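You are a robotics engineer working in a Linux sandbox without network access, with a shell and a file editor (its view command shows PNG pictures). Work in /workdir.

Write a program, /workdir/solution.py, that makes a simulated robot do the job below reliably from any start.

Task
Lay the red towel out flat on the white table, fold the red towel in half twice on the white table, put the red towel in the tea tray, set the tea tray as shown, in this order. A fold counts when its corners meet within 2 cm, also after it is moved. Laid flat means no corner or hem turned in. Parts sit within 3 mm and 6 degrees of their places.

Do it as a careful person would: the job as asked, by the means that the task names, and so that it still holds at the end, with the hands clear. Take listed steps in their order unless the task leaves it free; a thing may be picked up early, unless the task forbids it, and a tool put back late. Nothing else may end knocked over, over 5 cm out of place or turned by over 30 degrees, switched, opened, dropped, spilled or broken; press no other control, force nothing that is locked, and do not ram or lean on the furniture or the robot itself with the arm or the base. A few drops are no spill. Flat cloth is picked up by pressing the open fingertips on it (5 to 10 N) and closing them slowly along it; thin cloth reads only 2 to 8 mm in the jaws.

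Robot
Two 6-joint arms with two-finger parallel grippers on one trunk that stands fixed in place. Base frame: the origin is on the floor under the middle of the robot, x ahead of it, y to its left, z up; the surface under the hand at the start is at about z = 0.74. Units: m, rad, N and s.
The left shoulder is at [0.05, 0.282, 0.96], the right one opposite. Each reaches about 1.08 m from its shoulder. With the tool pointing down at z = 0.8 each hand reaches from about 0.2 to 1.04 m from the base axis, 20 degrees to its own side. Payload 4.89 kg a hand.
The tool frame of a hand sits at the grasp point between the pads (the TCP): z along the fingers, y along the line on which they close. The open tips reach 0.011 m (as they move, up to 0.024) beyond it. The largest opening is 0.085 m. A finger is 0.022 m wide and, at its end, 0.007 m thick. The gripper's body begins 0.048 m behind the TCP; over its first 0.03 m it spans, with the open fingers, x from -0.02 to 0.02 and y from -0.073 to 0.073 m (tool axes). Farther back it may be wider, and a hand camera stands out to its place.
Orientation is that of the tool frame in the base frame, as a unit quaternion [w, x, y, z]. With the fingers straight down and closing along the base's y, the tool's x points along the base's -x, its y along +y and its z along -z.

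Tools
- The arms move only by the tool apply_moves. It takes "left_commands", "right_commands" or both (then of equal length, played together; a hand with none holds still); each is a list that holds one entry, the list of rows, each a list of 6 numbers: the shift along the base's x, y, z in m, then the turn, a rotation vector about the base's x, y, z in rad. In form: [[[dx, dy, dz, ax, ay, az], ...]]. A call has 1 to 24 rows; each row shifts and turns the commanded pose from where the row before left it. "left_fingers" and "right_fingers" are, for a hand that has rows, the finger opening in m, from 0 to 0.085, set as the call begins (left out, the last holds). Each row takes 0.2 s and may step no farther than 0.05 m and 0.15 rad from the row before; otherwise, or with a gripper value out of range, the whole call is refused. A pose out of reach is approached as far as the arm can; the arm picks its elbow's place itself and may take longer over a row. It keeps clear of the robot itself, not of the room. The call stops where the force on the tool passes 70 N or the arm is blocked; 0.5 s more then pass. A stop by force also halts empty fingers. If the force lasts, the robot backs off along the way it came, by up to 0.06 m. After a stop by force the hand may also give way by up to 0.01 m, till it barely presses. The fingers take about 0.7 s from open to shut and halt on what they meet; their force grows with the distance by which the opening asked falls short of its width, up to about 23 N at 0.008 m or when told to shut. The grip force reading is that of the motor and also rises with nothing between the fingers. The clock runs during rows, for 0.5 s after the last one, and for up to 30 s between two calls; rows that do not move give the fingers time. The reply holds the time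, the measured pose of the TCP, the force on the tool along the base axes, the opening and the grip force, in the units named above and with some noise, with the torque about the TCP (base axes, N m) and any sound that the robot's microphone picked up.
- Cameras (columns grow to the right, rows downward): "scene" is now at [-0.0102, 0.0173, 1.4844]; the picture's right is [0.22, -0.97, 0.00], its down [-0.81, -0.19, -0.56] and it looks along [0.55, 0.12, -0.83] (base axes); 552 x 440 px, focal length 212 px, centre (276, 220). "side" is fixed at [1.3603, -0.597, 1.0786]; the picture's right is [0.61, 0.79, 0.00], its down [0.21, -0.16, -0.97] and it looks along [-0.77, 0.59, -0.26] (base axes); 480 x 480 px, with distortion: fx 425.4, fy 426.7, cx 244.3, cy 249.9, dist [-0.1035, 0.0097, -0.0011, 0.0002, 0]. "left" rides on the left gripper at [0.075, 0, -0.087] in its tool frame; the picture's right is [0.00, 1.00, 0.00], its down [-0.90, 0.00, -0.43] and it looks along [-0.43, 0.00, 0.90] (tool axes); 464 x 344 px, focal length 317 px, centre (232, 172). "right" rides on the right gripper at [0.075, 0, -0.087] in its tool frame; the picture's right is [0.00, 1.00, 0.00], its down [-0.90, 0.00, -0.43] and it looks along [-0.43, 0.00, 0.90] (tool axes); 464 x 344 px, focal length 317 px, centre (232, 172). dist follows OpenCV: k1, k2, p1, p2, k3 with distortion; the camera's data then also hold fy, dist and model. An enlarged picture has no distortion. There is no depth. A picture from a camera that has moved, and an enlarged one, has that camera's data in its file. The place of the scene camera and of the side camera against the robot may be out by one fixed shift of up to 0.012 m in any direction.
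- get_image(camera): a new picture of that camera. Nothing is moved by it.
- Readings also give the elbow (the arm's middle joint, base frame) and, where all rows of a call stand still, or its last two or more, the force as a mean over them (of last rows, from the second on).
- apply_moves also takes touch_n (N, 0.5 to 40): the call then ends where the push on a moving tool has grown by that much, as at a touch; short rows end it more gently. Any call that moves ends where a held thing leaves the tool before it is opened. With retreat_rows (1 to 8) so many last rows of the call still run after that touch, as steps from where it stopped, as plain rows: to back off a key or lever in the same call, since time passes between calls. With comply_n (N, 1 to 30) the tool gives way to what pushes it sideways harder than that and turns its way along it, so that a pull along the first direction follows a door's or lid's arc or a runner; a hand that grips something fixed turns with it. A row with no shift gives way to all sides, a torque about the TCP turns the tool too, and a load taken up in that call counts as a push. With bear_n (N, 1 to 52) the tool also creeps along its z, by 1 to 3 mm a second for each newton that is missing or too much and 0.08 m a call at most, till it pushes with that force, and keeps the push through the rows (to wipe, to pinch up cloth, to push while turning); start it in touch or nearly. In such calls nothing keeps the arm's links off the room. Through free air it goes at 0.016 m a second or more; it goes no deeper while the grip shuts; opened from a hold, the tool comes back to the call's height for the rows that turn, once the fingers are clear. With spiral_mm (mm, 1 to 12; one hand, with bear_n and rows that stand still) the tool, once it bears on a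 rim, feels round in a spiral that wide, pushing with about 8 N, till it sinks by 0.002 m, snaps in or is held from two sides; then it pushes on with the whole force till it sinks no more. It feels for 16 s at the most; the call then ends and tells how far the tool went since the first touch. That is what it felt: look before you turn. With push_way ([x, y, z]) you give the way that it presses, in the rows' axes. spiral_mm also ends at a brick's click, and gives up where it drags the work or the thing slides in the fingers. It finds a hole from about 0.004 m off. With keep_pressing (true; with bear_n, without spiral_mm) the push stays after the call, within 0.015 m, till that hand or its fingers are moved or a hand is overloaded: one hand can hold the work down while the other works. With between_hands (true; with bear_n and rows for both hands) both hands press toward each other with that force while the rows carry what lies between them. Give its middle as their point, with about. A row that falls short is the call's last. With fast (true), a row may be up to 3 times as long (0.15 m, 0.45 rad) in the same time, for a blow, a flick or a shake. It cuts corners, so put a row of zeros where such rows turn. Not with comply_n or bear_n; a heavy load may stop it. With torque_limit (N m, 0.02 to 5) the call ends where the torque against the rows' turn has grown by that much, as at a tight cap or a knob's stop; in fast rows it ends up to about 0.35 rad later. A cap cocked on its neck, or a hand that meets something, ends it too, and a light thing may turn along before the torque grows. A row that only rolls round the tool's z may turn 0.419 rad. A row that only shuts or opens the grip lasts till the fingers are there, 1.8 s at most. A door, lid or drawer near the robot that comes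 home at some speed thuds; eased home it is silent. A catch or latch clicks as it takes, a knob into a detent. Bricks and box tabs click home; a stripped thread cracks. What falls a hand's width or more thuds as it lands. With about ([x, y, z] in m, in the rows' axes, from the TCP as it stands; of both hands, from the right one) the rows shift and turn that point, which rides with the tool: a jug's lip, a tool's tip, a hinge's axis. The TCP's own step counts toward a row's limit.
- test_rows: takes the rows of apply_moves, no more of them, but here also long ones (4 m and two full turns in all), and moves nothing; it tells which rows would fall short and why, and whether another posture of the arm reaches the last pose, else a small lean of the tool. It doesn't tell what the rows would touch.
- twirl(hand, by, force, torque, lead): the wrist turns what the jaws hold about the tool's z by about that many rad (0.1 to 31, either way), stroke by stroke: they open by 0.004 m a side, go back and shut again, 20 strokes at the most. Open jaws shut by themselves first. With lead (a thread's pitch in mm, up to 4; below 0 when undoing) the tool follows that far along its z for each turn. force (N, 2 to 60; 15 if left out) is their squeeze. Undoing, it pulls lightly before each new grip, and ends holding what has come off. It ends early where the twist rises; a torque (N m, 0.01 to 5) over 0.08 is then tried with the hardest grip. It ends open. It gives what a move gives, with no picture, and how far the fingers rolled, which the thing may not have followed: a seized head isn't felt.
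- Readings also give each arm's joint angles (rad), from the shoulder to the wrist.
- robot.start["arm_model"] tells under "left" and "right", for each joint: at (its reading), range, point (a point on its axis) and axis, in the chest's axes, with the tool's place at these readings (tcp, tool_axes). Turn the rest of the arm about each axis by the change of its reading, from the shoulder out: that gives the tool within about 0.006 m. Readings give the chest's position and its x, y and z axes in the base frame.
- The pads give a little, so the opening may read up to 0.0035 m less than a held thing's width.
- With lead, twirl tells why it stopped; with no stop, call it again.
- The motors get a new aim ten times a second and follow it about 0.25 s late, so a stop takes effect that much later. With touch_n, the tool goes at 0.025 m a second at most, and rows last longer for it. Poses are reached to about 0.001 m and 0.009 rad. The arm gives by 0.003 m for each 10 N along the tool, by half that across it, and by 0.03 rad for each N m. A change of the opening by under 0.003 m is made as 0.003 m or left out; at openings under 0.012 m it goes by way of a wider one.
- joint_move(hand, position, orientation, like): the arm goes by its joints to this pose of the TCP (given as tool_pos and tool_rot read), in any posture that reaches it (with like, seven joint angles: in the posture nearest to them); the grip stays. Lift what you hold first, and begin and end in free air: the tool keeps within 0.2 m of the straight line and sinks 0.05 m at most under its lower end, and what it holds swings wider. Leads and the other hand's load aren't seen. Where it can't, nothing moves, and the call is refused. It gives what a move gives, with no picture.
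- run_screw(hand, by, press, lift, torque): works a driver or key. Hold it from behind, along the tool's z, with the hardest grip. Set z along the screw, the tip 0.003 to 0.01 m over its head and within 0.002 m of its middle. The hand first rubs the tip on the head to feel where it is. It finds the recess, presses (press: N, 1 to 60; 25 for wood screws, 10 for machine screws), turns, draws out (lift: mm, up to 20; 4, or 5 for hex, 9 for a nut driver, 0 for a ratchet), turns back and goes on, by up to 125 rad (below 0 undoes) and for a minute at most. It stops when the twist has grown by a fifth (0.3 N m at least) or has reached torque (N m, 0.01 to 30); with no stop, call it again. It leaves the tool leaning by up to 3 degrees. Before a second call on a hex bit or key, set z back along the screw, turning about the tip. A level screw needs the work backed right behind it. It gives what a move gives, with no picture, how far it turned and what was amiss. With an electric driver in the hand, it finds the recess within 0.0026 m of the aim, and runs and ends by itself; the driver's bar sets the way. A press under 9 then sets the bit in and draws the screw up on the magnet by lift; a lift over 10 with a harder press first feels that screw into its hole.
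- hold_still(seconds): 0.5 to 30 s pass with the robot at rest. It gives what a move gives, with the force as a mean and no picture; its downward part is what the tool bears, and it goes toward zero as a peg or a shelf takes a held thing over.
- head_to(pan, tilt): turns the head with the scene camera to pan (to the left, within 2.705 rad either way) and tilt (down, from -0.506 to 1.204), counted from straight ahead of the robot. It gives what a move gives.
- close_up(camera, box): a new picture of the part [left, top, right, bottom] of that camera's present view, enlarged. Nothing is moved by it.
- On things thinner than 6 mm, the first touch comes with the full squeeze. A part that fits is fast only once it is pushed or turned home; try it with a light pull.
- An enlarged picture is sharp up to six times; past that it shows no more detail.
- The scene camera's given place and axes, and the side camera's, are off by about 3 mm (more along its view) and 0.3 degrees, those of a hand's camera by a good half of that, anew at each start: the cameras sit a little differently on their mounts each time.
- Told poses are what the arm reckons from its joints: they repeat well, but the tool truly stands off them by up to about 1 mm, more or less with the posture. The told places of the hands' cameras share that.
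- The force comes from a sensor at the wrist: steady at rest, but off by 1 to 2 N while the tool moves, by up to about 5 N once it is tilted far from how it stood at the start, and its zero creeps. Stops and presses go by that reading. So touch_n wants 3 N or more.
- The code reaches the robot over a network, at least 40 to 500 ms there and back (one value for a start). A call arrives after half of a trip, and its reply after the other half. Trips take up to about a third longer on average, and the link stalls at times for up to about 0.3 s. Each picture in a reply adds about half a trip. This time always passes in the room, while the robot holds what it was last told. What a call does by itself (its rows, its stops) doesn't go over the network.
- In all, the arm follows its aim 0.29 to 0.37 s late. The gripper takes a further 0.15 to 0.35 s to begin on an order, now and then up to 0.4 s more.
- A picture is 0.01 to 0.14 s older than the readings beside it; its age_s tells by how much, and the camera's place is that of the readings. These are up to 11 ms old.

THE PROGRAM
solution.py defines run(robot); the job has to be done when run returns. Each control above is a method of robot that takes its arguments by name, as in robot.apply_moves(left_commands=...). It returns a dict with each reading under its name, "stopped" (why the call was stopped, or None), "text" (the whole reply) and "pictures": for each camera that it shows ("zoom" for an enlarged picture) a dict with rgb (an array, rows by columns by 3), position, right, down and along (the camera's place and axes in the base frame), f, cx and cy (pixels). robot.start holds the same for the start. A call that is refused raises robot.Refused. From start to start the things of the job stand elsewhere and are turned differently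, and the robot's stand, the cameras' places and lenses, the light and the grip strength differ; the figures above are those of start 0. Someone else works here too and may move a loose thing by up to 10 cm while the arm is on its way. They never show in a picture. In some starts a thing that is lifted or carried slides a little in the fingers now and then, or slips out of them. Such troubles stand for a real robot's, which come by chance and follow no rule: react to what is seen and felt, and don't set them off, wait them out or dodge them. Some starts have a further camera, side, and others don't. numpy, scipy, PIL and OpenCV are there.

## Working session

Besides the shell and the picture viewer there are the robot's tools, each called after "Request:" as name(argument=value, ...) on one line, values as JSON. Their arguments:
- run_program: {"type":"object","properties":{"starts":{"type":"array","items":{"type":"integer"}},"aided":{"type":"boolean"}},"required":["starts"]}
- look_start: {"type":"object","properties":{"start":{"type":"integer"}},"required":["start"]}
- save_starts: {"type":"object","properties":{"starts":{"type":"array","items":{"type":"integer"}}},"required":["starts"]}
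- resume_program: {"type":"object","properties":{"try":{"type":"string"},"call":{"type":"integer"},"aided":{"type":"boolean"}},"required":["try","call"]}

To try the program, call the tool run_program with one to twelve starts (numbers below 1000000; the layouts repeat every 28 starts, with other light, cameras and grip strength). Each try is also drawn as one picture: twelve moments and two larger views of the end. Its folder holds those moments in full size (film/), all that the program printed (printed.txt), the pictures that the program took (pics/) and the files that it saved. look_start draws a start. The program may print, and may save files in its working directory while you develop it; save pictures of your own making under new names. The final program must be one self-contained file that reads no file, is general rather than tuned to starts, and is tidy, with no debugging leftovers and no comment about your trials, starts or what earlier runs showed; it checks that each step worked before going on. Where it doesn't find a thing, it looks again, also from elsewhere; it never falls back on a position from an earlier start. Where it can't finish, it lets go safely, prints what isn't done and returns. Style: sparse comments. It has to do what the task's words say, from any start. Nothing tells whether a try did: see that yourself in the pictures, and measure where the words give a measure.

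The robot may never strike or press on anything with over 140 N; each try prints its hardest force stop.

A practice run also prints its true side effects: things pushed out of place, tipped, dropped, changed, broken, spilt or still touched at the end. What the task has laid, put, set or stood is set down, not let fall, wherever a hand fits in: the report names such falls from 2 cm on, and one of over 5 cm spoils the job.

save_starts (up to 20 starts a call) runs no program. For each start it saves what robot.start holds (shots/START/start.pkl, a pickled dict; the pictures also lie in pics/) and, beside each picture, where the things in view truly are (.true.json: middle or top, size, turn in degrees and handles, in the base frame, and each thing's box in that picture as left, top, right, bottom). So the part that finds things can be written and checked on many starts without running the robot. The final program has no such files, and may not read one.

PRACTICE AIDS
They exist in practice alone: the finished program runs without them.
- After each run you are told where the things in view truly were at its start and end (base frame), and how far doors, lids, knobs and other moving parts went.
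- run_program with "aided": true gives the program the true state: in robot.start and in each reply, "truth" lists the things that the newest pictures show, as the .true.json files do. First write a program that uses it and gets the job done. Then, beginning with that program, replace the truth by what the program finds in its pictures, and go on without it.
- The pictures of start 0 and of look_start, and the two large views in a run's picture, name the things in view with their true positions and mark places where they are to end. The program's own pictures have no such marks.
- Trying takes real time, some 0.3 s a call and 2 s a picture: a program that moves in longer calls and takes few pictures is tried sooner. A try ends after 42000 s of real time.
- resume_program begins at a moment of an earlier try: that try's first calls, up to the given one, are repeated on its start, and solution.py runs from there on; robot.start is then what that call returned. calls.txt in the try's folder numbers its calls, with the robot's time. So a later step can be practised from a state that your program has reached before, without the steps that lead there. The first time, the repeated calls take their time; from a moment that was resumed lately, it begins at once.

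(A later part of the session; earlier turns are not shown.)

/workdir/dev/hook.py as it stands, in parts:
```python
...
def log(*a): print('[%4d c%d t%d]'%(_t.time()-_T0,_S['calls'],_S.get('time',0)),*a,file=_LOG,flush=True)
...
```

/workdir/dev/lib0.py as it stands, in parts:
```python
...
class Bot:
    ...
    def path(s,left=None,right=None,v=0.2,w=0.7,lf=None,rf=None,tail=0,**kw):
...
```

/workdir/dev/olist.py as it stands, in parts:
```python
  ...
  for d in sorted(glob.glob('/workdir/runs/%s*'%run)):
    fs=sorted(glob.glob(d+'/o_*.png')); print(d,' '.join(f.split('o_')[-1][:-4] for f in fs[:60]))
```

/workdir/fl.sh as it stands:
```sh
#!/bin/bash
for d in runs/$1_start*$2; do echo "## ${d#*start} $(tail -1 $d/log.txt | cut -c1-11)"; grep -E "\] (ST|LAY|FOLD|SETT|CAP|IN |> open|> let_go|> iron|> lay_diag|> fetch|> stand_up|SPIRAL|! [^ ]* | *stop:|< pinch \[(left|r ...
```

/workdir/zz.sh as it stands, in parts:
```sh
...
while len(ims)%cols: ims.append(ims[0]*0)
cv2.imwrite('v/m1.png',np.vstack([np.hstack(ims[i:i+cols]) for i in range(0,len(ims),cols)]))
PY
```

Request:
run_program(starts=[160,161,162,163,164,165,166,167], aided=true)

```text
start 160: the program ran to its end; ended at 1213 s after 420 calls; force stops 0; side effects: tt towel is still touched; picture: runs/081_start160/film.png
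truly, at the start (base frame, m): red towel middle [0.93, -0.049, 0.768], its own corners [[0.955, -0.044, 0.741], [1.036, -0.049, 0.741], [0.87, -0.022, 0.755], [0.772, -0.105, 0.743]], 17% lying open; white table top [0.87, 0.085, 0.74], turned 0.0 degrees; tea tray top [0.395, -0.138, 0.744], turned 0.0 degrees; glass holder middle [0.277, 0.106, 0.755], turned 5.0 degrees; gold-rimmed tea glass middle [0.259, 0.198, 0.78], turned -126.0 degrees; glass holder middle [0.37, 0.105, 0.755], turned 93.0 degrees; gold-rimmed tea glass middle [0.344, 0.179, 0.78], turned -11.0 degrees; glass holder middle [0.437, 0.116, 0.755], turned -3.0 degrees; gold-rimmed tea glass middle [0.479, 0.203, 0.78], turned 4.0 degrees; sugar shaker middle [0.534, 0.133, 0.772], turned 1.0 degrees; tea tray middle [0.395, -0.095, 0.752], turned 0.0 degrees; tea tray leaflet middle [0.44, 0.344, 0.873], turned 0.0 degrees; button press lever middle [0.375, 0.582, 1.125], turned to -0.0 degrees (shut 0.0, open 80.0); button press ram middle [0.36, 0.55, 0.896], slid to 0.0 (shut 0.0, open 0.042); upholstery button middle [0.52, 0.545, 0.806], turned 90.0 degrees
truly, at the end (base frame, m): red towel middle [0.848, -0.031, 0.743], its own corners [[0.999, -0.257, 0.744], [0.73, -0.257, 0.747], [0.73, 0.194, 0.748], [0.992, 0.192, 0.741]], 87% lying open; white table top [0.87, 0.085, 0.74], turned 0.0 degrees; tea tray top [0.395, -0.138, 0.744], turned 0.0 degrees; glass holder middle [0.277, 0.106, 0.755], turned 5.0 degrees; gold-rimmed tea glass middle [0.259, 0.198, 0.78], turned -126.0 degrees; glass holder middle [0.37, 0.105, 0.755], turned 93.0 degrees; gold-rimmed tea glass middle [0.344, 0.179, 0.78], turned -11.0 degrees; glass holder middle [0.437, 0.116, 0.755], turned -3.0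 degrees; gold-rimmed tea glass middle [0.479, 0.203, 0.78], turned 4.0 degrees; sugar shaker middle [0.534, 0.133, 0.772], turned 1.0 degrees; tea tray leaflet middle [0.44, 0.344, 0.873], turned 0.0 degrees; tea tray middle [0.395, -0.095, 0.752], turned 0.0 degrees; fixings tray middle [0.66, 0.57, 0.82], turned 90.0 degrees; hex nut middle [0.641, 0.582, 0.809], turned 91.0 degrees; upholstery button middle [0.52, 0.545, 0.806], turned 90.0 degrees
truly, parts that move: button press lever turns from 0 (shut) to 80 (open) degrees: -0 at the start, -0 to -0 on the way, -0 at the end; button press ram slides from 0 (shut) to 42 (open) mm: 0 at the start, 0 to 0 on the way, 0 at the end
Trying again: the towel slipped out of the fingers
Trying again: a corner could not be pinched

start 161: the program ran to its end; ended at 1039 s after 420 calls; force stops 0; side effects: tt towel is still touched; picture: runs/081_start161/film.png
truly, at the start (base frame, m): red towel middle [0.93, -0.049, 0.768], its own corners [[0.955, -0.044, 0.741], [1.036, -0.049, 0.741], [0.87, -0.022, 0.755], [0.772, -0.105, 0.743]], 17% lying open; white table top [0.87, 0.085, 0.74], turned 0.0 degrees; tea tray top [0.395, -0.138, 0.744], turned 0.0 degrees; glass holder middle [0.256, 0.102, 0.755], turned 150.0 degrees; gold-rimmed tea glass middle [0.294, 0.191, 0.78], turned -2.0 degrees; glass holder middle [0.354, 0.097, 0.755], turned -174.0 degrees; gold-rimmed tea glass middle [0.366, 0.175, 0.78], turned 15.0 degrees; glass holder middle [0.433, 0.098, 0.755], turned 5.0 degrees; gold-rimmed tea glass middle [0.451, 0.185, 0.78], turned 31.0 degrees; sugar shaker middle [0.54, 0.175, 0.772], turned 125.0 degrees; tea tray leaflet middle [0.45, 0.332, 0.873], turned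 0.0 degrees; upholstery button middle [0.52, 0.5, 0.806], turned 90.0 degrees; upholstery button middle [0.52, 0.545, 0.806], turned 90.0 degrees; fixings tray middle [0.66, 0.57, 0.82], turned 90.0 degrees; hex nut middle [0.641, 0.582, 0.809], turned 91.0 degrees; button press ram middle [0.36, 0.55, 0.896], slid to 0.0 (shut 0.0, open 0.042)
truly, at the end (base frame, m): red towel middle [0.743, -0.034, 0.973], its own corners [[0.729, -0.26, 0.866], [0.74, -0.224, 1.053], [0.733, 0.191, 1.023], [0.747, 0.177, 0.842]], 13% lying open; white table top [0.87, 0.085, 0.74], turned 0.0 degrees; tea tray top [0.395, -0.138, 0.744], turned 0.0 degrees; glass holder middle [0.256, 0.102, 0.755], turned 150.0 degrees; gold-rimmed tea glass middle [0.294, 0.191, 0.78], turned -2.0 degrees; glass holder middle [0.354, 0.097, 0.755], turned -174.0 degrees; gold-rimmed tea glass middle [0.366, 0.175, 0.78], turned 15.0 degrees; glass holder middle [0.433, 0.098, 0.755], turned 5.0 degrees; gold-rimmed tea glass middle [0.451, 0.185, 0.78], turned 31.0 degrees; sugar shaker middle [0.54, 0.175, 0.772], turned 125.0 degrees; tea tray leaflet middle [0.45, 0.332, 0.873], turned 0.0 degrees
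truly, parts that move: button press ram slides from 0 (shut) to 42 (open) mm: 0 at the start, 0 to 0 on the way, 0 at the end; button press lever turns from 0 (shut) to 80 (open) degrees: -0 at the start, -0 to -0 on the way, -0 at the end
Trying again: the towel slipped out of the fingers
Starting over: the towel does not slide to the table's edge

start 162: the program ran to its end; ended at 1001 s after 420 calls; force stops 0; side effects: tt towel is still touched; picture: runs/081_start162/film.png
truly, at the start (base frame, m): red towel middle [0.93, -0.049, 0.768], its own corners [[0.955, -0.044, 0.741], [1.036, -0.049, 0.741], [0.87, -0.022, 0.755], [0.772, -0.105, 0.743]], 17% lying open; white table top [0.87, 0.085, 0.74], turned 0.0 degrees; tea tray top [0.395, -0.138, 0.744], turned 0.0 degrees; glass holder middle [0.264, 0.103, 0.755], turned -176.0 degrees; gold-rimmed tea glass middle [0.271, 0.193, 0.78], turned 71.0 degrees; glass holder middle [0.343, 0.104, 0.755], turned -116.0 degrees; gold-rimmed tea glass middle [0.366, 0.184, 0.78], turned 11.0 degrees; glass holder middle [0.437, 0.134, 0.755], turned 6.0 degrees; gold-rimmed tea glass middle [0.51, 0.191, 0.78], turned -180.0 degrees; sugar shaker middle [0.537, 0.097, 0.772], turned 6.0 degrees; tea tray leaflet middle [0.44, 0.344, 0.873], turned 0.0 degrees; upholstery button middle [0.52, 0.545, 0.806], turned 90.0 degrees; fixings tray middle [0.66, 0.57, 0.82], turned 90.0 degrees; hex nut middle [0.641, 0.582, 0.809], turned 91.0 degrees; hex nut middle [0.685, 0.58, 0.809], turned 92.0 degrees; upholstery button middle [0.52, 0.59, 0.806], turned 90.0 degrees
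truly, at the end (base frame, m): red towel middle [0.85, -0.031, 0.743], its own corners [[0.992, -0.257, 0.753], [0.73, -0.257, 0.741], [0.74, 0.2, 0.741], [0.978, 0.175, 0.741]], 87% lying open; white table top [0.87, 0.085, 0.74], turned 0.0 degrees; tea tray top [0.395, -0.138, 0.744], turned 0.0 degrees; glass holder middle [0.264, 0.103, 0.755], turned -176.0 degrees; gold-rimmed tea glass middle [0.271, 0.193, 0.78], turned 71.0 degrees; glass holder middle [0.343, 0.104, 0.755], turned -116.0 degrees; gold-rimmed tea glass middle [0.366, 0.184, 0.78], turned 11.0 degrees; glass holder middle [0.437, 0.134, 0.755], turned 6.0 degrees; gold-rimmed tea glass middle [0.51, 0.191, 0.78], turned -180.0 degrees; sugar shaker middle [0.537, 0.097, 0.772], turned 6.0 degrees; tea tray leaflet middle [0.44, 0.344, 0.873], turned 0.0 degrees; tea tray middle [0.395, -0.095, 0.752], turned 0.0 degrees; fixings tray middle [0.66, 0.57, 0.82], turned 90.0 degrees; hex nut middle [0.641, 0.582, 0.809], turned 91.0 degrees; upholstery button middle [0.52, 0.545, 0.806], turned 90.0 degrees
truly, parts that move: button press ram slides from 0 (shut) to 42 (open) mm: 0 at the start, 0 to 0 on the way, 0 at the end
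Trying again: the towel slipped out of the fingers
Starting over: the crease could not be pinched

start 163: the program ran to its end; ended at 670 s after 273 calls; force stops 0; side effects: none; picture: runs/081_start163/film.png
truly, at the start (base frame, m): red towel middle [0.93, -0.049, 0.768], its own corners [[0.955, -0.044, 0.741], [1.036, -0.049, 0.741], [0.87, -0.022, 0.755], [0.772, -0.105, 0.743]], 17% lying open; white table top [0.87, 0.085, 0.74], turned 0.0 degrees; tea tray top [0.395, -0.138, 0.744], turned 0.0 degrees; glass holder middle [0.268, 0.097, 0.755], turned -76.0 degrees; gold-rimmed tea glass middle [0.28, 0.192, 0.78], turned 0.0 degrees; glass holder middle [0.353, 0.094, 0.755], turned 0.0 degrees; gold-rimmed tea glass middle [0.354, 0.182, 0.78], turned 2.0 degrees; glass holder middle [0.448, 0.11, 0.755], turned -128.0 degrees; gold-rimmed tea glass middle [0.452, 0.189, 0.78], turned -6.0 degrees; sugar shaker middle [0.533, 0.149, 0.772], turned 74.0 degrees; tea tray leaflet middle [0.448, 0.332, 0.873], turned 0.0 degrees; upholstery button middle [0.52, 0.5, 0.806], turned 90.0 degrees; tea tray middle [0.395, -0.095, 0.752], turned 0.0 degrees; upholstery button middle [0.52, 0.545, 0.806], turned 90.0 degrees; button press ram middle [0.36, 0.55, 0.896], slid to 0.0 (shut 0.0, open 0.042); button press lever middle [0.375, 0.582, 1.125], turned to -0.0 degrees (shut 0.0, open 80.0)
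truly, at the end (base frame, m): red towel middle [0.399, -0.141, 0.748], its own corners [[0.287, -0.07, 0.748], [0.285, -0.073, 0.747], [0.288, -0.069, 0.746], [0.293, -0.07, 0.745]], 26% lying open; white table top [0.87, 0.085, 0.74], turned 0.0 degrees; tea tray top [0.395, -0.138, 0.744], turned 0.0 degrees; glass holder middle [0.268, 0.097, 0.755], turned -76.0 degrees; gold-rimmed tea glass middle [0.28, 0.192, 0.78], turned 0.0 degrees; glass holder middle [0.353, 0.094, 0.755], turned 0.0 degrees; gold-rimmed tea glass middle [0.354, 0.182, 0.78], turned 2.0 degrees; glass holder middle [0.448, 0.11, 0.755], turned -128.0 degrees; gold-rimmed tea glass middle [0.452, 0.189, 0.78], turned -6.0 degrees; sugar shaker middle [0.533, 0.149, 0.772], turned 74.0 degrees; tea tray leaflet middle [0.448, 0.332, 0.873], turned 0.0 degrees; tea tray middle [0.395, -0.095, 0.752], turned 0.0 degrees; button press lever middle [0.375, 0.582, 1.125], turned to -0.0 degrees (shut 0.0, open 80.0); upholstery button middle [0.52, 0.5, 0.806], turned 90.0 degrees; upholstery button middle [0.52, 0.545, 0.806], turned 90.0 degrees; button press ram middle [0.36, 0.55, 0.896], slid to 0.0 (shut 0.0, open 0.042)
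truly, parts that move: button press ram slides from 0 (shut) to 42 (open) mm: 0 at the start, 0 to 0 on the way, 0 at the end; button press lever turns from 0 (shut) to 80 (open) degrees: -0 at the start, -0 to -0 on the way, -0 at the end
Trying again: the towel slipped out of the fingers
Done.

start 164: the program ran to its end; ended at 1008 s after 420 calls; force stops 0; side effects: none; picture: runs/081_start164/film.png
truly, at the start (base frame, m): red towel middle [0.93, -0.099, 0.768], its own corners [[0.955, -0.094, 0.741], [1.036, -0.099, 0.741], [0.87, -0.072, 0.755], [0.772, -0.155, 0.743]], 17% lying open; white table top [0.87, 0.035, 0.74], turned 0.0 degrees; tea tray top [0.395, -0.188, 0.744], turned 0.0 degrees; glass holder middle [0.246, 0.048, 0.755], turned 168.0 degrees; gold-rimmed tea glass middle [0.258, 0.149, 0.78], turned -8.0 degrees; glass holder middle [0.326, 0.051, 0.755], turned -159.0 degrees; gold-rimmed tea glass middle [0.361, 0.149, 0.78], turned -14.0 degrees; glass holder middle [0.435, 0.058, 0.755], turned 34.0 degrees; gold-rimmed tea glass middle [0.445, 0.144, 0.78], turned -1.0 degrees; sugar shaker middle [0.528, 0.13, 0.772], turned 70.0 degrees; tea tray leaflet middle [0.44, 0.298, 0.873], turned -1.0 degrees; tea tray middle [0.395, -0.145, 0.752], turned 0.0 degrees; button press lever middle [0.375, 0.532, 1.125], turned to -0.0 degrees (shut 0.0, open 80.0); button press ram middle [0.36, 0.5, 0.896], slid to 0.0 (shut 0.0, open 0.042); upholstery button middle [0.52, 0.45, 0.806], turned 90.0 degrees
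truly, at the end (base frame, m): red towel middle [0.812, -0.079, 0.743], its own corners [[0.887, -0.305, 0.754], [0.88, -0.308, 0.741], [0.873, 0.148, 0.742], [0.88, 0.148, 0.741]], 49% lying open; white table top [0.87, 0.035, 0.74], turned 0.0 degrees; tea tray top [0.395, -0.188, 0.744], turned 0.0 degrees; glass holder middle [0.246, 0.048, 0.755], turned 168.0 degrees; gold-rimmed tea glass middle [0.258, 0.149, 0.78], turned -8.0 degrees; glass holder middle [0.326, 0.051, 0.755], turned -159.0 degrees; gold-rimmed tea glass middle [0.361, 0.149, 0.78], turned -14.0 degrees; glass holder middle [0.435, 0.058, 0.755], turned 34.0 degrees; gold-rimmed tea glass middle [0.445, 0.144, 0.78], turned -1.0 degrees; sugar shaker middle [0.528, 0.13, 0.772], turned 70.0 degrees; tea tray leaflet middle [0.44, 0.298, 0.873], turned -1.0 degrees; button press lever middle [0.375, 0.532, 1.125], turned to -0.0 degrees (shut 0.0, open 80.0); upholstery button middle [0.52, 0.45, 0.806], turned 90.0 degrees; upholstery button middle [0.52, 0.495, 0.806], turned 90.0 degrees; fixings tray middle [0.66, 0.52, 0.82], turned 90.0 degrees; button press ram middle [0.36, 0.5, 0.896], slid to 0.0 (shut 0.0, open 0.042)
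truly, parts that move: button press lever turns from 0 (shut) to 80 (open) degrees: -0 at the start, -0 to -0 on the way, -0 at the end; button press ram slides from 0 (shut) to 42 (open) mm: 0 at the start, 0 to 0 on the way, 0 at the end
Starting over: the towel slipped out of the fingers
Trying again: a corner could not be pinched
Trying again: there is no room for the hand at a corner
Trying again: there is no room for the hand at a corner

start 165: the program ran to its end; ended at 598 s after 232 calls; force stops 0; side effects: none; picture: runs/081_start165/film.png
truly, at the start (base frame, m): red towel middle [0.93, -0.049, 0.768], its own corners [[0.955, -0.044, 0.741], [1.036, -0.049, 0.741], [0.87, -0.022, 0.755], [0.772, -0.105, 0.743]], 17% lying open; white table top [0.87, 0.085, 0.74], turned 0.0 degrees; tea tray top [0.395, -0.138, 0.744], turned 0.0 degrees; glass holder middle [0.276, 0.1, 0.755], turned -98.0 degrees; gold-rimmed tea glass middle [0.275, 0.182, 0.78], turned 151.0 degrees; glass holder middle [0.375, 0.094, 0.755], turned 5.0 degrees; gold-rimmed tea glass middle [0.369, 0.188, 0.78], turned -82.0 degrees; glass holder middle [0.492, 0.096, 0.755], turned -11.0 degrees; gold-rimmed tea glass middle [0.456, 0.189, 0.78], turned 13.0 degrees; sugar shaker middle [0.539, 0.18, 0.772], turned -68.0 degrees; tea tray leaflet middle [0.468, 0.341, 0.873], turned 0.0 degrees; tea tray middle [0.395, -0.095, 0.752], turned 0.0 degrees; fixings tray middle [0.66, 0.57, 0.82], turned 90.0 degrees; upholstery button middle [0.52, 0.59, 0.806], turned 90.0 degrees
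truly, at the end (base frame, m): red towel middle [0.402, -0.133, 0.748], its own corners [[0.295, -0.056, 0.746], [0.299, -0.059, 0.745], [0.296, -0.052, 0.749], [0.294, -0.053, 0.748]], 27% lying open; white table top [0.87, 0.085, 0.74], turned 0.0 degrees; tea tray top [0.395, -0.138, 0.744], turned 0.0 degrees; glass holder middle [0.276, 0.1, 0.755], turned -98.0 degrees; gold-rimmed tea glass middle [0.275, 0.182, 0.78], turned 151.0 degrees; glass holder middle [0.375, 0.094, 0.755], turned 5.0 degrees; gold-rimmed tea glass middle [0.369, 0.188, 0.78], turned -82.0 degrees; glass holder middle [0.492, 0.096, 0.755], turned -11.0 degrees; gold-rimmed tea glass middle [0.456, 0.189, 0.78], turned 13.0 degrees; sugar shaker middle [0.539, 0.18, 0.772], turned -68.0 degrees; tea tray leaflet middle [0.468, 0.341, 0.873], turned 0.0 degrees; tea tray middle [0.395, -0.095, 0.752], turned 0.0 degrees; button press ram middle [0.36, 0.55, 0.896], slid to 0.0 (shut 0.0, open 0.042); fixings tray middle [0.66, 0.57, 0.82], turned 90.0 degrees
truly, parts that move: button press ram slides from 0 (shut) to 42 (open) mm: 0 at the start, 0 to 0 on the way, 0 at the end
Trying again: the towel slipped out of the fingers
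Done.

start 166: the program ran to its end; ended at 1088 s after 420 calls; force stops 0; side effects: tt towel is still touched; picture: runs/081_start166/film.png
truly, at the start (base frame, m): red towel middle [0.93, -0.049, 0.768], its own corners [[0.955, -0.044, 0.741], [1.036, -0.049, 0.741], [0.87, -0.022, 0.755], [0.772, -0.105, 0.743]], 17% lying open; white table top [0.87, 0.085, 0.74], turned 0.0 degrees; tea tray top [0.395, -0.138, 0.744], turned 0.0 degrees; glass holder middle [0.288, 0.114, 0.755], turned -3.0 degrees; gold-rimmed tea glass middle [0.283, 0.198, 0.78], turned -164.0 degrees; glass holder middle [0.366, 0.104, 0.755], turned 1.0 degrees; gold-rimmed tea glass middle [0.368, 0.187, 0.78], turned 48.0 degrees; glass holder middle [0.435, 0.098, 0.755], turned 2.0 degrees; gold-rimmed tea glass middle [0.441, 0.179, 0.78], turned 3.0 degrees; sugar shaker middle [0.526, 0.164, 0.772], turned 147.0 degrees; tea tray leaflet middle [0.44, 0.344, 0.873], turned 0.0 degrees; upholstery button middle [0.52, 0.5, 0.806], turned 90.0 degrees; fixings tray middle [0.66, 0.57, 0.82], turned 90.0 degrees; hex nut middle [0.641, 0.582, 0.809], turned 91.0 degrees; upholstery button middle [0.52, 0.545, 0.806], turned 90.0 degrees; tea tray middle [0.395, -0.095, 0.752], turned 0.0 degrees
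truly, at the end (base frame, m): red towel middle [0.802, -0.165, 0.82], its own corners [[0.859, 0.071, 0.742], [0.841, -0.129, 0.751], [0.72, -0.28, 0.994], [0.776, -0.29, 0.781]], 22% lying open; white table top [0.87, 0.085, 0.74], turned 0.0 degrees; tea tray top [0.395, -0.138, 0.744], turned 0.0 degrees; glass holder middle [0.288, 0.114, 0.755], turned -3.0 degrees; gold-rimmed tea glass middle [0.283, 0.198, 0.78], turned -164.0 degrees; glass holder middle [0.366, 0.104, 0.755], turned 1.0 degrees; gold-rimmed tea glass middle [0.368, 0.187, 0.78], turned 48.0 degrees; glass holder middle [0.435, 0.098, 0.755], turned 2.0 degrees; gold-rimmed tea glass middle [0.441, 0.179, 0.78], turned 3.0 degrees; sugar shaker middle [0.526, 0.164, 0.772], turned 147.0 degrees
truly, parts that move: button press lever turns from 0 (shut) to 80 (open) degrees: -0 at the start, -0 to -0 on the way, -0 at the end
Starting over: dropped
Trying again: a corner is not where it was

start 167: the program ran to its end; ended at 636 s after 257 calls; force stops 0; side effects: none; picture: runs/081_start167/film.png
truly, at the start (base frame, m): red towel middle [0.93, -0.049, 0.768], its own corners [[0.955, -0.044, 0.741], [1.036, -0.049, 0.741], [0.87, -0.022, 0.755], [0.772, -0.105, 0.743]], 17% lying open; white table top [0.87, 0.085, 0.74], turned 0.0 degrees; tea tray top [0.395, -0.138, 0.744], turned 0.0 degrees; glass holder middle [0.252, 0.1, 0.755], turned 113.0 degrees; gold-rimmed tea glass middle [0.28, 0.192, 0.78], turned 0.0 degrees; glass holder middle [0.356, 0.117, 0.755], turned 53.0 degrees; gold-rimmed tea glass middle [0.36, 0.192, 0.78], turned 0.0 degrees; glass holder middle [0.443, 0.101, 0.755], turned 6.0 degrees; gold-rimmed tea glass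 middle [0.44, 0.192, 0.78], turned 0.0 degrees; sugar shaker middle [0.529, 0.169, 0.772], turned -14.0 degrees; tea tray leaflet middle [0.438, 0.336, 0.873], turned -2.0 degrees; tea tray middle [0.395, -0.095, 0.752], turned 0.0 degrees; upholstery button middle [0.52, 0.5, 0.806], turned 90.0 degrees; button press ram middle [0.36, 0.55, 0.896], slid to 0.0 (shut 0.0, open 0.042); button press lever middle [0.375, 0.582, 1.125], turned to -0.0 degrees (shut 0.0, open 80.0); upholstery button middle [0.52, 0.545, 0.806], turned 90.0 degrees
truly, at the end (base frame, m): red towel middle [0.293, -0.131, 0.768], its own corners [[0.35, -0.086, 0.746], [0.355, -0.088, 0.745], [0.297, -0.072, 0.745], [0.344, -0.074, 0.746]], 17% lying open; white table top [0.87, 0.085, 0.74], turned 0.0 degrees; tea tray top [0.395, -0.138, 0.744], turned 0.0 degrees; glass holder middle [0.252, 0.1, 0.755], turned 113.0 degrees; gold-rimmed tea glass middle [0.28, 0.192, 0.78], turned 0.0 degrees; glass holder middle [0.356, 0.117, 0.755], turned 53.0 degrees; gold-rimmed tea glass middle [0.36, 0.192, 0.78], turned 0.0 degrees; glass holder middle [0.443, 0.101, 0.755], turned 6.0 degrees; gold-rimmed tea glass middle [0.44, 0.192, 0.78], turned 0.0 degrees; sugar shaker middle [0.529, 0.169, 0.772], turned -14.0 degrees; tea tray leaflet middle [0.438, 0.336, 0.873], turned -2.0 degrees; button press lever middle [0.375, 0.582, 1.125], turned to -0.0 degrees (shut 0.0, open 80.0); upholstery button middle [0.52, 0.5, 0.806], turned 90.0 degrees; upholstery button middle [0.52, 0.545, 0.806], turned 90.0 degrees; tea tray middle [0.395, -0.095, 0.752], turned 0.0 degrees; button press ram middle [0.36, 0.55, 0.896], slid to 0.0 (shut 0.0, open 0.042)
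truly, parts that move: button press ram slides from 0 (shut) to 42 (open) mm: 0 at the start, 0 to 0 on the way, 0 at the end; button press lever turns from 0 (shut) to 80 (open) degrees: -0 at the start, -0 to -0 on the way, -0 at the end
ng again: the towel is out of reach
Looking again: the towel is not in sight
Trying again: the towel is out of reach
Looking again: the towel is not in sight
Trying again: the towel is out of reach
Looking again: the towel is not in sight
Trying again: the towel is out of reach
Looking again: the towel is not in sight
Trying again: the towel is out of reach
Looking again: the towel is not in sight
Trying again: the towel is out of reach
Looking again: the towel is not in sight
Trying again: the towel is out of reach
Looking again: the towel is not in sight
Trying again: the towel is out of reach
Looking again: the towel is not in sight
Trying again: the towel is out of reach
Looking again: the towel is not in sight
Trying again: the towel is out of reach
Looking again: the towel is not in sight
Trying again: the towel is out of reach
Looking again: the towel is not in sight
Trying again: the towel is out of reach
Looking again: the towel is not in sight
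Trying again: the towel is out of reach
Looking again: the towel is not in sight
Trying again: the towel is out of reach
Looking again: the towel is not in sight
Trying again: the towel is out of reach
Looking again: the towel is not in sight
Trying again: the towel is out of reach
Looking again: the towel is not in sight
Trying again: the towel is out of reach
Looking again: the towel is not in sight
Trying again: the towel is out of reach
Looking again: the towel is not in sight
Trying again: the towel is out of reach
Looking again: the towel is not in sight
Trying again: the towel is out of reach
Looking again: the towel is not in sight
Trying again: the towel is out of reach
Looking again: the towel is not in sight
Trying again: the towel is out of reach
Looking again: the towel is not in sight
Trying again: the towel is out of reach
Looking again: the towel is not in sight
Trying again: the towel is out of reach
Looking again: the towel is not in sight
Trying again: the towel is out of reach
Looking again: the towel is not in sight
Trying again: the towel is out of reach
Looking again: the towel is not in sight
Trying again: the towel is out of reach
Looking again: the towel is not in sight
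Trying again: the towel is out of reach
Looking again: the towel is not in sight
Trying again: the towel is out of reach
Looking again: the towel is not in sight
Trying again: the towel is out of reach
Stopped: the towel does not lie flat
Not done: lay the towel flat, fold it twice, put it in the tray, set the tray
```

```bash
cd /workdir; head -1 runs/081_start160/log.txt; ./fl.sh 081 | cut -c1-330
```

```text
[   0 c0 t0] cwd /workdir/runs/081_start160
## 160 [4390 c420 
c4 > open_out|pr|c11 > let_go DROP 1 right [0.822,0.136,1.288]|c13 ! draw_out the towel slipped out of the fingers|c13 ! open_out the towel slipped out of the fingers|c15 > open_out|pr|c31 > open_out|p|pr|pl|c56 > lay_diagonal -1 -0.7854|c62 over|pl|c76 far|c83    stop: stopped in row 2 (left hand): the held thing left the tool|
c292 > iron 0|c297 > iron 3| [243,450,249,451] [2,2,15,3] in [5,3,21,0] z [10,2,18,11] d [194,432,189,447] G
c307 near| [315,447,311,459] [4,2,20,2] in [4,3,5,0] z [10,15,1,6] d [296,423,293,454] G
c329 > iron 2| [311,446,297,455] [5,2,10,2] in [4,3,5,1] z [11,14,1,6] d [298,427,284,451] G
c339 over| [265,451,258,455] [1,3,8,17] in [3,6,1,8] z [1,12,10,12] d [221,447,203,437] b
c357 > iron 3| [264,454,256,447] [1,3,1,3] in [3,6,1,2] z [1,11,5,18] d [223,449,221,440] G
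c367 near| [310,456,280,450] [3,6,7,4] in [2,0,0,4] z [1,1,1,18] d [306,455,286,435] G
c389 over| [253,450,239,458] [7,4,7,3] in [4,3,21,0] z [14,2,6,8] d [226,433,193,452] G
c407 near|c420 CAP|
## 161 [3736 c420 
c4 > open_out|pr|pl|c20 > lay_diagonal -1 -0.7854|c23 > let_go DROP 4 right [1.006,-0.238,1.002]|c25 ! lay_diagonal the towel slipped out of the fingers|c25 ! open_out the towel slipped out of the fingers|c25 > let_go|c30 > open_out|pr|pl|c47 > lay_diagonal -1 -0.7854|c53 far|pl| [307,448,308,454] [10,7,1,2] in [4,0,1,0] z [13,1
c70 > iron 0|c77 > open_out|pr|pl|c93 > lay_diagonal -1 -0.7854|c99 far|pl| [257,420,304,445] [11,6,2,8] in [2,0,0,0] z [12,1,10,1] d [247,438,303,445] b
c116 > iron 0|c121 > iron 3| [284,447,288,439] [2,3,2,3] in [1,0,1,0] z [10,1,10,1] d [304,441,306,441] G
c131 near| [312,449,309,450] [2,5,3,4] in [1,0,0,0] z [9,1,10,1] d [306,447,297,454] FLAT
c168 FOLD1 [147,456,155,450] [5,5,9,4] t755 D 457 449 13 5 454 452|c196 ! FOLD2 the towel does not slide to the table's edge|c198 > open_out|pr|c214 over|c229 over|c244 > open_out|pr|c260 > open_out|pr|pl|c277 > lay_diagonal -1 0.7854|pl|c289 > lay_diagonal -1 0.7854|pl|c301 > lay_diagonal -1 0.7854|c307 over|pl|c321 over|c336 o
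c369 > iron 0|c376 > open_out|pr|pl|c392 > lay_diagonal -1 0.7854|c398 over|pl|c412 over|c420 CAP|
## 162 [3331 c420 
c4 > open_out|pr|pl|c20 > lay_diagonal -1 -0.7854|c26 far|pl|c35 > let_go DROP 6 left [0.661,0.193,1.041]|c37 ! open_out the towel slipped out of the fingers|c37 > let_go|c42 > open_out|pr|pl|c59 > lay_diagonal -1 0.7854|c65 over|pl|c79 over|c86    stop: stopped in row 2 (left hand): the held thing left the tool|pr|pl|c101 over|
c119 > iron 3| [272,453,231,450] [2,10,11,7] in [2,1,13,8] z [1,4,3,20] d [236,440,190,437] G
c129 near| [315,456,303,454] [2,5,3,12] in [1,0,0,12] z [1,1,10,22] d [311,452,292,430] b
c151 > iron 3| [311,456,310,455] [2,5,4,7] in [1,0,0,7] z [1,1,11,20] d [311,453,298,444] FLAT
pr|c167 ! FOLD1 the crease could not be pinched|c167 > let_go|c173 > open_out|pr|c190 > open_out|pr|pl|c207 > lay_diagonal -1 0.7854|c213 over|pl|c227 far|c242 over| [282,428,268,450] [6,3,8,22] in [1,11,1,13] z [1,6,14,17] d [239,439,231,431] b
c260 > iron 3| [277,445,268,442] [3,9,5,10] in [2,11,3,9] z [1,7,13,21] d [240,443,243,428] b
c270 over| [268,453,254,450] [3,1,9,19] in [2,1,22,3] z [7,2,22,1] d [236,436,186,448] b
c288 over| [269,447,256,456] [3,1,2,19] in [2,2,1,9] z [1,3,3,21] d [231,451,209,439] b
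c306 > iron 3| [270,448,251,446] [4,8,1,5] in [1,4,2,8] z [1,3,3,20] d [233,449,215,438] G
c316 near| [310,454,308,455] [2,6,3,10] in [1,0,1,10] z [1,2,14,20] d [311,452,292,440] b
c338 > iron 3| [311,458,295,431] [19,14,3,17] in [2,0,3,5] z [1,2,14,17] d [310,453,260,427] b
c348 > open_out|pr|pl|c365 > lay_diagonal -1 0.7854|c372 far| [276,422,265,449] [14,2,5,29] in [3,0,0,13] z [1,1,1,18] d [272,439,222,424] b
c390 over| [244,452,249,454] [1,8,16,7] in [2,6,23,1] z [1,3,21,1] d [180,425,199,452] G
c408 near|c420 CAP|
## 163 [2064 c273 
c4 > open_out|pr|pl|c20 > lay_diagonal -1 -0.7854|c26 far|pl| [302,443,306,451] [2,9,3,7] in [0,1,1,2] z [1,10,7,1] d [305,437,292,454] G
c43 near|c54 > let_go DROP 10 right [1.001,-0.243,0.993]|c56 > let_go|c61 > open_out|pr|pl|c77 > lay_diagonal -1 -0.7854|c83 over|pl|c97 over| [261,424,260,451] [6,25,8,25] in [0,5,1,8] z [1,2,9,20] d [269,349,189,436] b
c115 over| [274,455,237,454] [1,1,8,5] in [0,0,36,2] z [3,3,19,1] d [244,431,193,453] G
c133 near| [315,453,313,458] [1,2,18,2] in [0,0,9,2] z [1,1,1,1] d [313,433,293,459] G
c155 > iron 2| [299,420,302,457] [3,10,10,6] in [0,0,0,3] z [1,1,1,1] d [314,418,302,454] G
c165 over| [268,455,280,454] [2,1,3,7] in [0,0,4,4] z [1,3,4,17] d [236,455,242,450] G
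c183 near| [315,456,311,454] [1,2,2,6] in [0,0,1,6] z [1,1,3,17] d [314,454,305,445] FLAT
c220 FOLD1 [152,460,154,455] [1,4,3,2] t751 D 440 455 4 24 458 437|c240 FOLD2 [159,228,151,225] [0,1,1,1] t755 D 20 4 1 22 4 20|c273 IN [225,157,230,155] [1,1,3,2] t759 D 6 5 3 5 2 8|
## 164 [3234 c420 
c4 > open_out|pr|pl|c20 > lay_diagonal -1 -0.7854|c26 far|pl| [280,448,278,447] [1,2,10,1] in [0,0,0,0] z [1,1,1,1] d [262,439,302,453] G
c43 near| [316,447,311,456] [2,1,3,2] in [0,0,0,0] z [1,1,1,1] d [314,452,310,459] FLAT
c73 > let_go DROP 11 left [0.879,0.122,0.906]|c75 ! FOLD1 the towel slipped out of the fingers|c75 > let_go|c80 > open_out|pr|c96 far|c111 over|pr|pl|c133 > open_out|p|p|p|c154 ! open_out a corner could not be pinched|c156 over|c171 over|pr|pl| [267,442,276,451] [8,2,4,18] in [1,5,6,4] z [3,3,20,1] d [215,438,230,448] b
c198 > iron 0|c203 > iron 3| [267,448,284,453] [5,5,6,28] in [1,7,6,19] z [2,3,21,1] d [216,439,217,432] b
c213 > open_out|pr|pl|c230 > lay_diagonal -1 -0.7854|c236 over|pl|c250 over|c255 over|c260 > open_out|pr|pl|c276 > lay_diagonal -1 -0.7854|c282 far|pl| [274,438,267,454] [5,9,4,7] in [1,0,18,0] z [11,1,1,1] d [249,419,247,454] G
c299 near| [314,444,312,452] [2,2,23,5] in [1,0,10,0] z [10,14,1,3] d [303,418,287,454] G
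c322 > iron 2| [306,426,285,451] [8,6,7,5] in [0,0,4,0] z [10,8,1,2] d [304,410,274,454] b
c332 over| [275,444,276,451] [6,1,8,14] in [0,0,9,6] z [1,7,33,15] d [235,439,239,437] b
c350 > iron 3| [281,452,261,435] [5,7,2,17] in [0,3,10,8] z [1,7,32,23] d [235,440,207,424] b
c360 over|pl|pr| [272,442,240,455] [7,3,6,5] in [0,0,7,0] z [13,3,22,1] d [211,439,189,454] G
c385 near| [315,449,309,451] [3,3,3,4] in [1,0,0,0] z [11,8,1,2] d [311,451,304,454] FLAT
c420 CAP|
## 165 [1902 c232 
c4 > open_out|pr|pl|c20 > lay_diagonal -1 -0.7854|c26 over|pl|c40 over|c55 over| [265,443,260,452] [6,3,8,6] in [0,2,0,0] z [1,3,5,1] d [217,446,207,453] G
c73 near|c81 > let_go DROP 14 right [0.805,-0.221,0.844]|c83 ! stretch the towel slipped out of the fingers|c83 > let_go|c88 > open_out|pr|pl|c104 > lay_diagonal -1 0.7854|c110 over|pl|c124 over| [266,452,264,451] [4,1,9,6] in [1,3,1,0] z [1,3,13,1] d [221,450,229,453] G
c142 near| [311,452,316,455] [1,1,2,2] in [0,0,1,0] z [1,1,5,1] d [313,455,312,458] FLAT
c179 FOLD1 [155,456,157,453] [2,2,5,2] t751 D 456 458 2 3 459 455|c199 FOLD2 [149,226,160,226] [4,1,2,3] t754 D 1 5 2 2 3 3|c232 IN [226,151,228,149] [1,0,3,8] t76 D 3 8 5 2 5 8|
## 166 [4430 c420 
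c4 > open_out|pr|pl|c20 > lay_diagonal -1 -0.7854|pl|c32 > lay_diagonal -1 -0.7854|c38 far|pl| [271,450,298,451] [3,3,3,3] in [1,0,0,0] z [1,1,1,1] d [279,424,304,455] G
c55 near| [312,449,314,456] [1,5,2,4] in [1,2,0,0] z [1,16,1,1] d [311,443,311,458] FLAT
c92 FOLD1 [155,456,154,452] [1,6,5,2] t758 D 447 460 3 19 457 450|c107 > let_go DROP 16 right [0.842,-0.052,0.777]|c109 ! FOLD2 dropped|c109 > let_go|c114 > open_out|pr|pl|c130 > lay_diagonal -1 0.7854|c136 over|pl|c150 over|c165 over|c180 over|c195 > open_out|pr|pl|c211 > lay_diagonal -1 0.7854|c217 over|pl|c231 over|c246 far|c
## 167 [1327 c257 
c4 > open_out|pr|pl|c20 > lay_diagonal -1 -0.7854|c26 far|pl| [273,449,295,447] [2,3,2,2] in [0,4,0,0] z [1,1,1,1] d [263,445,310,450] G
c43 near| [313,450,313,453] [2,4,2,3] in [0,0,0,0] z [1,1,1,1] d [312,451,316,457] FLAT
c80 FOLD1 [154,455,155,451] [4,2,6,3] t753 D 452 457 4 5 456 453|c107 FOLD2 [152,223,164,227] [4,2,2,5] t755 D 3 5 3 3 3 5|c134 > let_go DROP 17 right [0.303,-0.133,1.001]|c136 ! PUT the towel slipped out of the fingers|c140 > open_out|c140 > fetch|c140 ! fetch the towel is out of reach|c140 ! open_out the towel is out of reach|
```

```bash
cd /workdir && cat > dev/sv.py <<'E'
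# sv.py run cols from to : montage of the outlines on which decisions were made
import sys,re,glob,cv2,numpy as np,os
d=glob.glob('runs/'+sys.argv[1])[0]; cols=int(sys.argv[2]); lo,hi=int(sys.argv[3]),int(sys.argv[4])
fs=sorted(glob.glob(d+'/o_*.png')); L=open(d+'/log.txt').read().splitlines()
t0=os.path.getmtime(fs[0]); ev=[]
for l in L:
    m=re.match(r'\[ *(\d+) c(\d+) t\d+\] (LAY \w+|> open_out|> iron O\S+ \d|< left_view|> fetch)',l)
    if m: ev.append((int(m[1]),int(m[2]),re.sub(r' O\S+','',m[3])))
first=int(re.match(r'\[ *(\d+)',next(l for l in L if '< survey' in l))[1])
ts=np.array([os.path.getmtime(f)-t0+first for f in fs]); ims=[]; used={}
for t,c,name in ev:
    if not lo<=c<=hi: continue
    k=int(np.searchsorted(ts,t+1.0))-1
    if k in used: used[k].append(name); continue
    used[k]=[name]
for k,names in used.items():
    im=cv2.resize(cv2.imread(fs[k]),(264,200),interpolation=cv2.INTER_AREA); cv2.putText(im,','.join(n.split(' ',1)[1] for n in names),(3,194),0,0.45,(255,0,0),1); ims.append(im)
while len(ims)%cols: ims.append(np.zeros_like(ims[0]))
cv2.imwrite('v/m1.png',np.vstack([np.hstack(ims[i:i+cols]) for i in range(0,len(ims),cols)])); print(len(used))
E
python3 dev/sv.py 081_start166 6 100 420
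```

```text
25
```

View /workdir/v/m1.png

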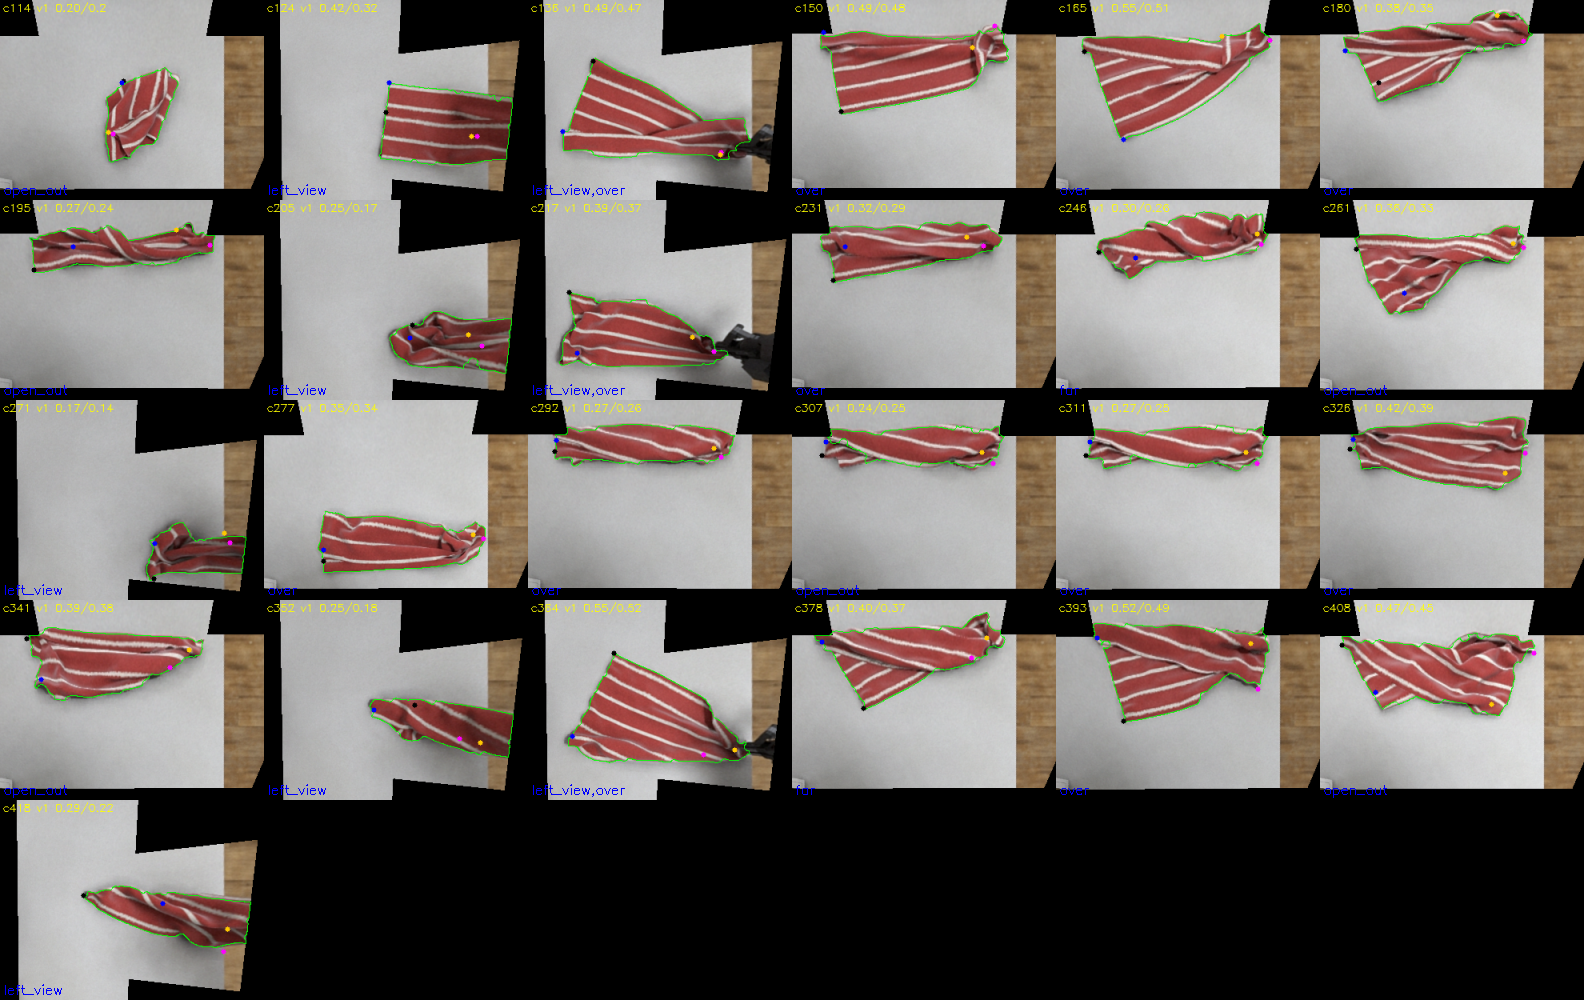

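```bash
cd /workdir && cat > dev/wl.py <<'E'
import sys,re,glob
for d in sorted(glob.glob('runs/'+sys.argv[1])):
    out=[]
    for l in open(d+'/log.txt'):
        m=re.search(r'< pinch \[(.*)\] w ([\d.]+) ([\d.]+)',l)
        if m: out.append('/'.join('%d'%round(float(x)*1e4) if float(x)<0.02 else '-' for x in m.groups()[1:]))
        m=re.search(r'< stretch ([\d.]+)',l)
        if m: out.append('s%d'%(float(m[1])*1000))
        m=re.search(r'< survey O\(([\d.]+)\)',l)
        if m: out.append('=%d|'%(float(m[1])*100))
        m=re.search(r'LAY (\w)|> (o)pen_out|> lay_(d)iag|> (i)ron|(FOLD)|> (l)et_go',l)
        if m: out.append({'o':'OPEN'}.get(m[2]) or next(g for g in m.groups() if g).upper())
    print(d[-3:],' '.join(out).replace('| ','|'))
E
python3 dev/wl.py '081*'; python3 dev/wl.py '079*'
```

```text
160 =20|=20|OPEN -/24 L =19|OPEN -/27 =26|OPEN -/16 -/27 35/24 D s400 O 35/24 s426 =59|F 0/27 0/27 0/27 L =32|OPEN -/24 =28|F 24/49 s333 =40|OPEN -/24 19/24 D s452 27/24 D s452 O 0/24 35/24 s386 =39|O 27/16 27/35 s408 =41|O 0/35 32/35 s425 =31|OPEN -/24 24/24 D s367 O 116/24 s403 =66|O 24/24 s400 =83|I I =82|N 27/27 s413 =107|I =103|O 24/24 s412 =89|I =89|N 27/27 s407 =97|O 67/24 s406 =84|N 19/27 s412
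161 =19|=19|OPEN -/25 31/25 D s390 L L =27|OPEN -/25 28/25 D s452 F 25/20 s410 =98|I =29|OPEN -/25 36/25 D s453 F 25/25 s404 =90|I I =94|N 25/25 s414 =99|25/28 FOLD FOLD =46|OPEN -/36 =31|O 53/20 s359 =44|O 36/25 s425 =43|OPEN -/28 =37|OPEN -/59 39/39 D s385 25/36 D s244 31/36 D s349 O 20/36 s389 =63|O 28/31 s425 =47|O 48/25 s402 =73|O 20/25 s402 =85|I =67|OPEN -/48 36/45 D s434 O 31/39 s424 =55|O 28/67
162 =19|=19|OPEN -/29 19/29 D s453 F 24/29 s423 L L =26|OPEN -/24 36/24 D s428 O 43/24 s425 =59|O 0/48 36/48 s379 =76|O 24/29 s417 =84|I =84|N 29/29 s405 =99|I =101|0/29 FOLD L =27|OPEN -/36 =29|OPEN -/24 19/24 D s394 O 43/24 s425 =58|F 24/32 s347 =61|O 29/29 s401 =89|I =89|O 29/29 s410 =86|O 24/24 s424 =88|I =87|N 29/24 s408 =100|I =90|OPEN -/24 24/24 D s454 F 29/32 s410 =87|O 24/24 s402 =82|N 29/32 s423
163 =20|=20|OPEN -/29 21/29 D s425 F 29/29 s412 =100|N 25/29 s415 L L =31|OPEN -/32 21/29 D s414 O 25/29 s409 =52|O 25/32 s358 =84|O 29/29 s399 =87|N 25/25 s423 =106|I =98|O 29/29 s423 =94|N 21/25 s415 =101|29/29 FOLD FOLD
164 =19|=19|OPEN -/29 25/29 D s451 F 21/29 s396 =94|N 25/25 s415 =105|25/25 L FOLD L =19|OPEN -/61 =42|F 36/32 s373 =42|O 0/36 25/36 s425 =50|OPEN -/0 -/0 -/0 =49|O 29/29 s425 =55|O 15/25 25/25 s401 =90|I I =93|OPEN -/36 40/36 D s418 O 25/36 s425 =52|O =52|O =52|OPEN -/120 25/120 D s439 F 25/104 s409 =90|N 25/25 s410 =105|I =97|O 25/25 s408 =92|I =88|O 21/15 21/29 s393 =87|N 21/29 s409 =105|25/29
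165 =19|=19|OPEN -/22 19/22 D s453 O 41/22 s424 =50|O 30/22 s422 =70|O 22/22 s407 =86|N 22/30 L L =28|OPEN -/22 30/22 D s439 O 118/22 s424 =67|O 33/22 s416 =89|N 30/30 s422 =105|22/30 FOLD FOLD
166 =19|=19|OPEN -/28 20/28 D s414 24/28 D s452 F 28/28 s423 =95|N 24/28 s422 =104|24/28 FOLD L FOLD L =20|OPEN -/32 20/28 D s386 O 36/28 s414 =48|O 24/36 s423 =54|O 24/60 s424 =38|O 28/68 s388 =26|OPEN -/60 40/56 D s333 O 48/52 s378 =32|O 20/44 s355 =29|F 20/44 s374 =36|OPEN -/28 =35|O 36/72 s417 =26|O 40/92 s410 =23|OPEN =27|O 48/36 s387 =42|O 32/24 s383 =38|OPEN -/64 24/48 D s399 O 28/44 s423 =40|F 28/36 s392 =52|O 28/28 s425 =47|OPEN -/20
167 =19|=19|OPEN -/24 24/24 D s452 F 24/24 s423 =95|N 24/24 s412 =105|24/24 FOLD FOLD L =5|OPEN =5|OPEN =5|OPEN =5|OPEN =5|OPEN =5|OPEN =5|OPEN =5|OPEN =4|OPEN =5|OPEN =5|OPEN =5|OPEN =5|OPEN =5|OPEN =5|OPEN =5|OPEN =5|OPEN =5|OPEN =5|OPEN =5|OPEN =5|OPEN =4|OPEN =5|OPEN =5|OPEN =5|OPEN =5|OPEN =5|OPEN =5|OPEN =5|OPEN =5|OPEN
150 =20|=20|OPEN -/67 =37|OPEN -/25 45/25 D s382 O 28/25 s399 =56|O 3/28 36/28 s370 =46|F
152 =20|=20|OPEN -/24 40/24 D s359 F 35/24 s404 =59|O =59|O 24/29 s373 =76|O 29/24 s390 =86|I
154 =20|=19|OPEN -/23 =40|OPEN -/26 17/26 33/26 D s350 O 33/26 s375 =33|O 36/33 s424 =37|O
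157 =20|=19|OPEN -/16 -/26 26/26 D s352 O 29/26 s387 =66|O 26/35 s422 =41|O 26/29 s369 =34|OPEN -/32
```

```bash
cd /workdir && for d in runs/*_start*; do [ -f $d/log.txt ] || continue; n=$(grep -E "left the tool" $d/log.txt | grep stop | wc -l); [ $n -gt 0 ] && echo "${d#runs/} $(grep -E 'stop: .*left the tool' $d/log.txt | sed -E 's/^\[ *[0-9]* (c[0-9]*) t([0-9]*)\].*row ([0-9]*) \((.).*/t\2 r\3\4/' | paste -s -d' ')"; done | paste -s -d';' | fold -w 220; ls runs | sed 's/.*start//' | sort -un | wc -l; grep -l "slipped out" runs/0[3-7]*/log.txt | sed 's/runs.//; s/.log.txt//' | paste -s
```

```text
013_start0 ;033_start2 t161 r2l;033_start3 t229 r2r;035_start0 t169 r2r;035_start3 t156 r2r;035_start6 t165 r2r t188 r5r;035_start7 t172 r2r;046_start100 t394 r2l t527 r2r;046_start102 t283 r2r t398 r2r;046_start106 t173
 r2r t281 r2r;046_start107 t244 r2r;046_start108 t156 r2r;052_start100 t267 r1l;060_start118 t236 r6r;060_start122 t188 r5r;066_start136 t1418 r2l t1615 r1l t1629 r2l;066_start138 t607 r2l;066_start142 t313 r24r;066_star
t143 t1099 r1l;081_start160 t246 r2l t264 r2l t280 r2l;081_start162 t213 r2l
82
033_start0	033_start3	044_start8	051_start110	066_start136	066_start139	066_start143
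```

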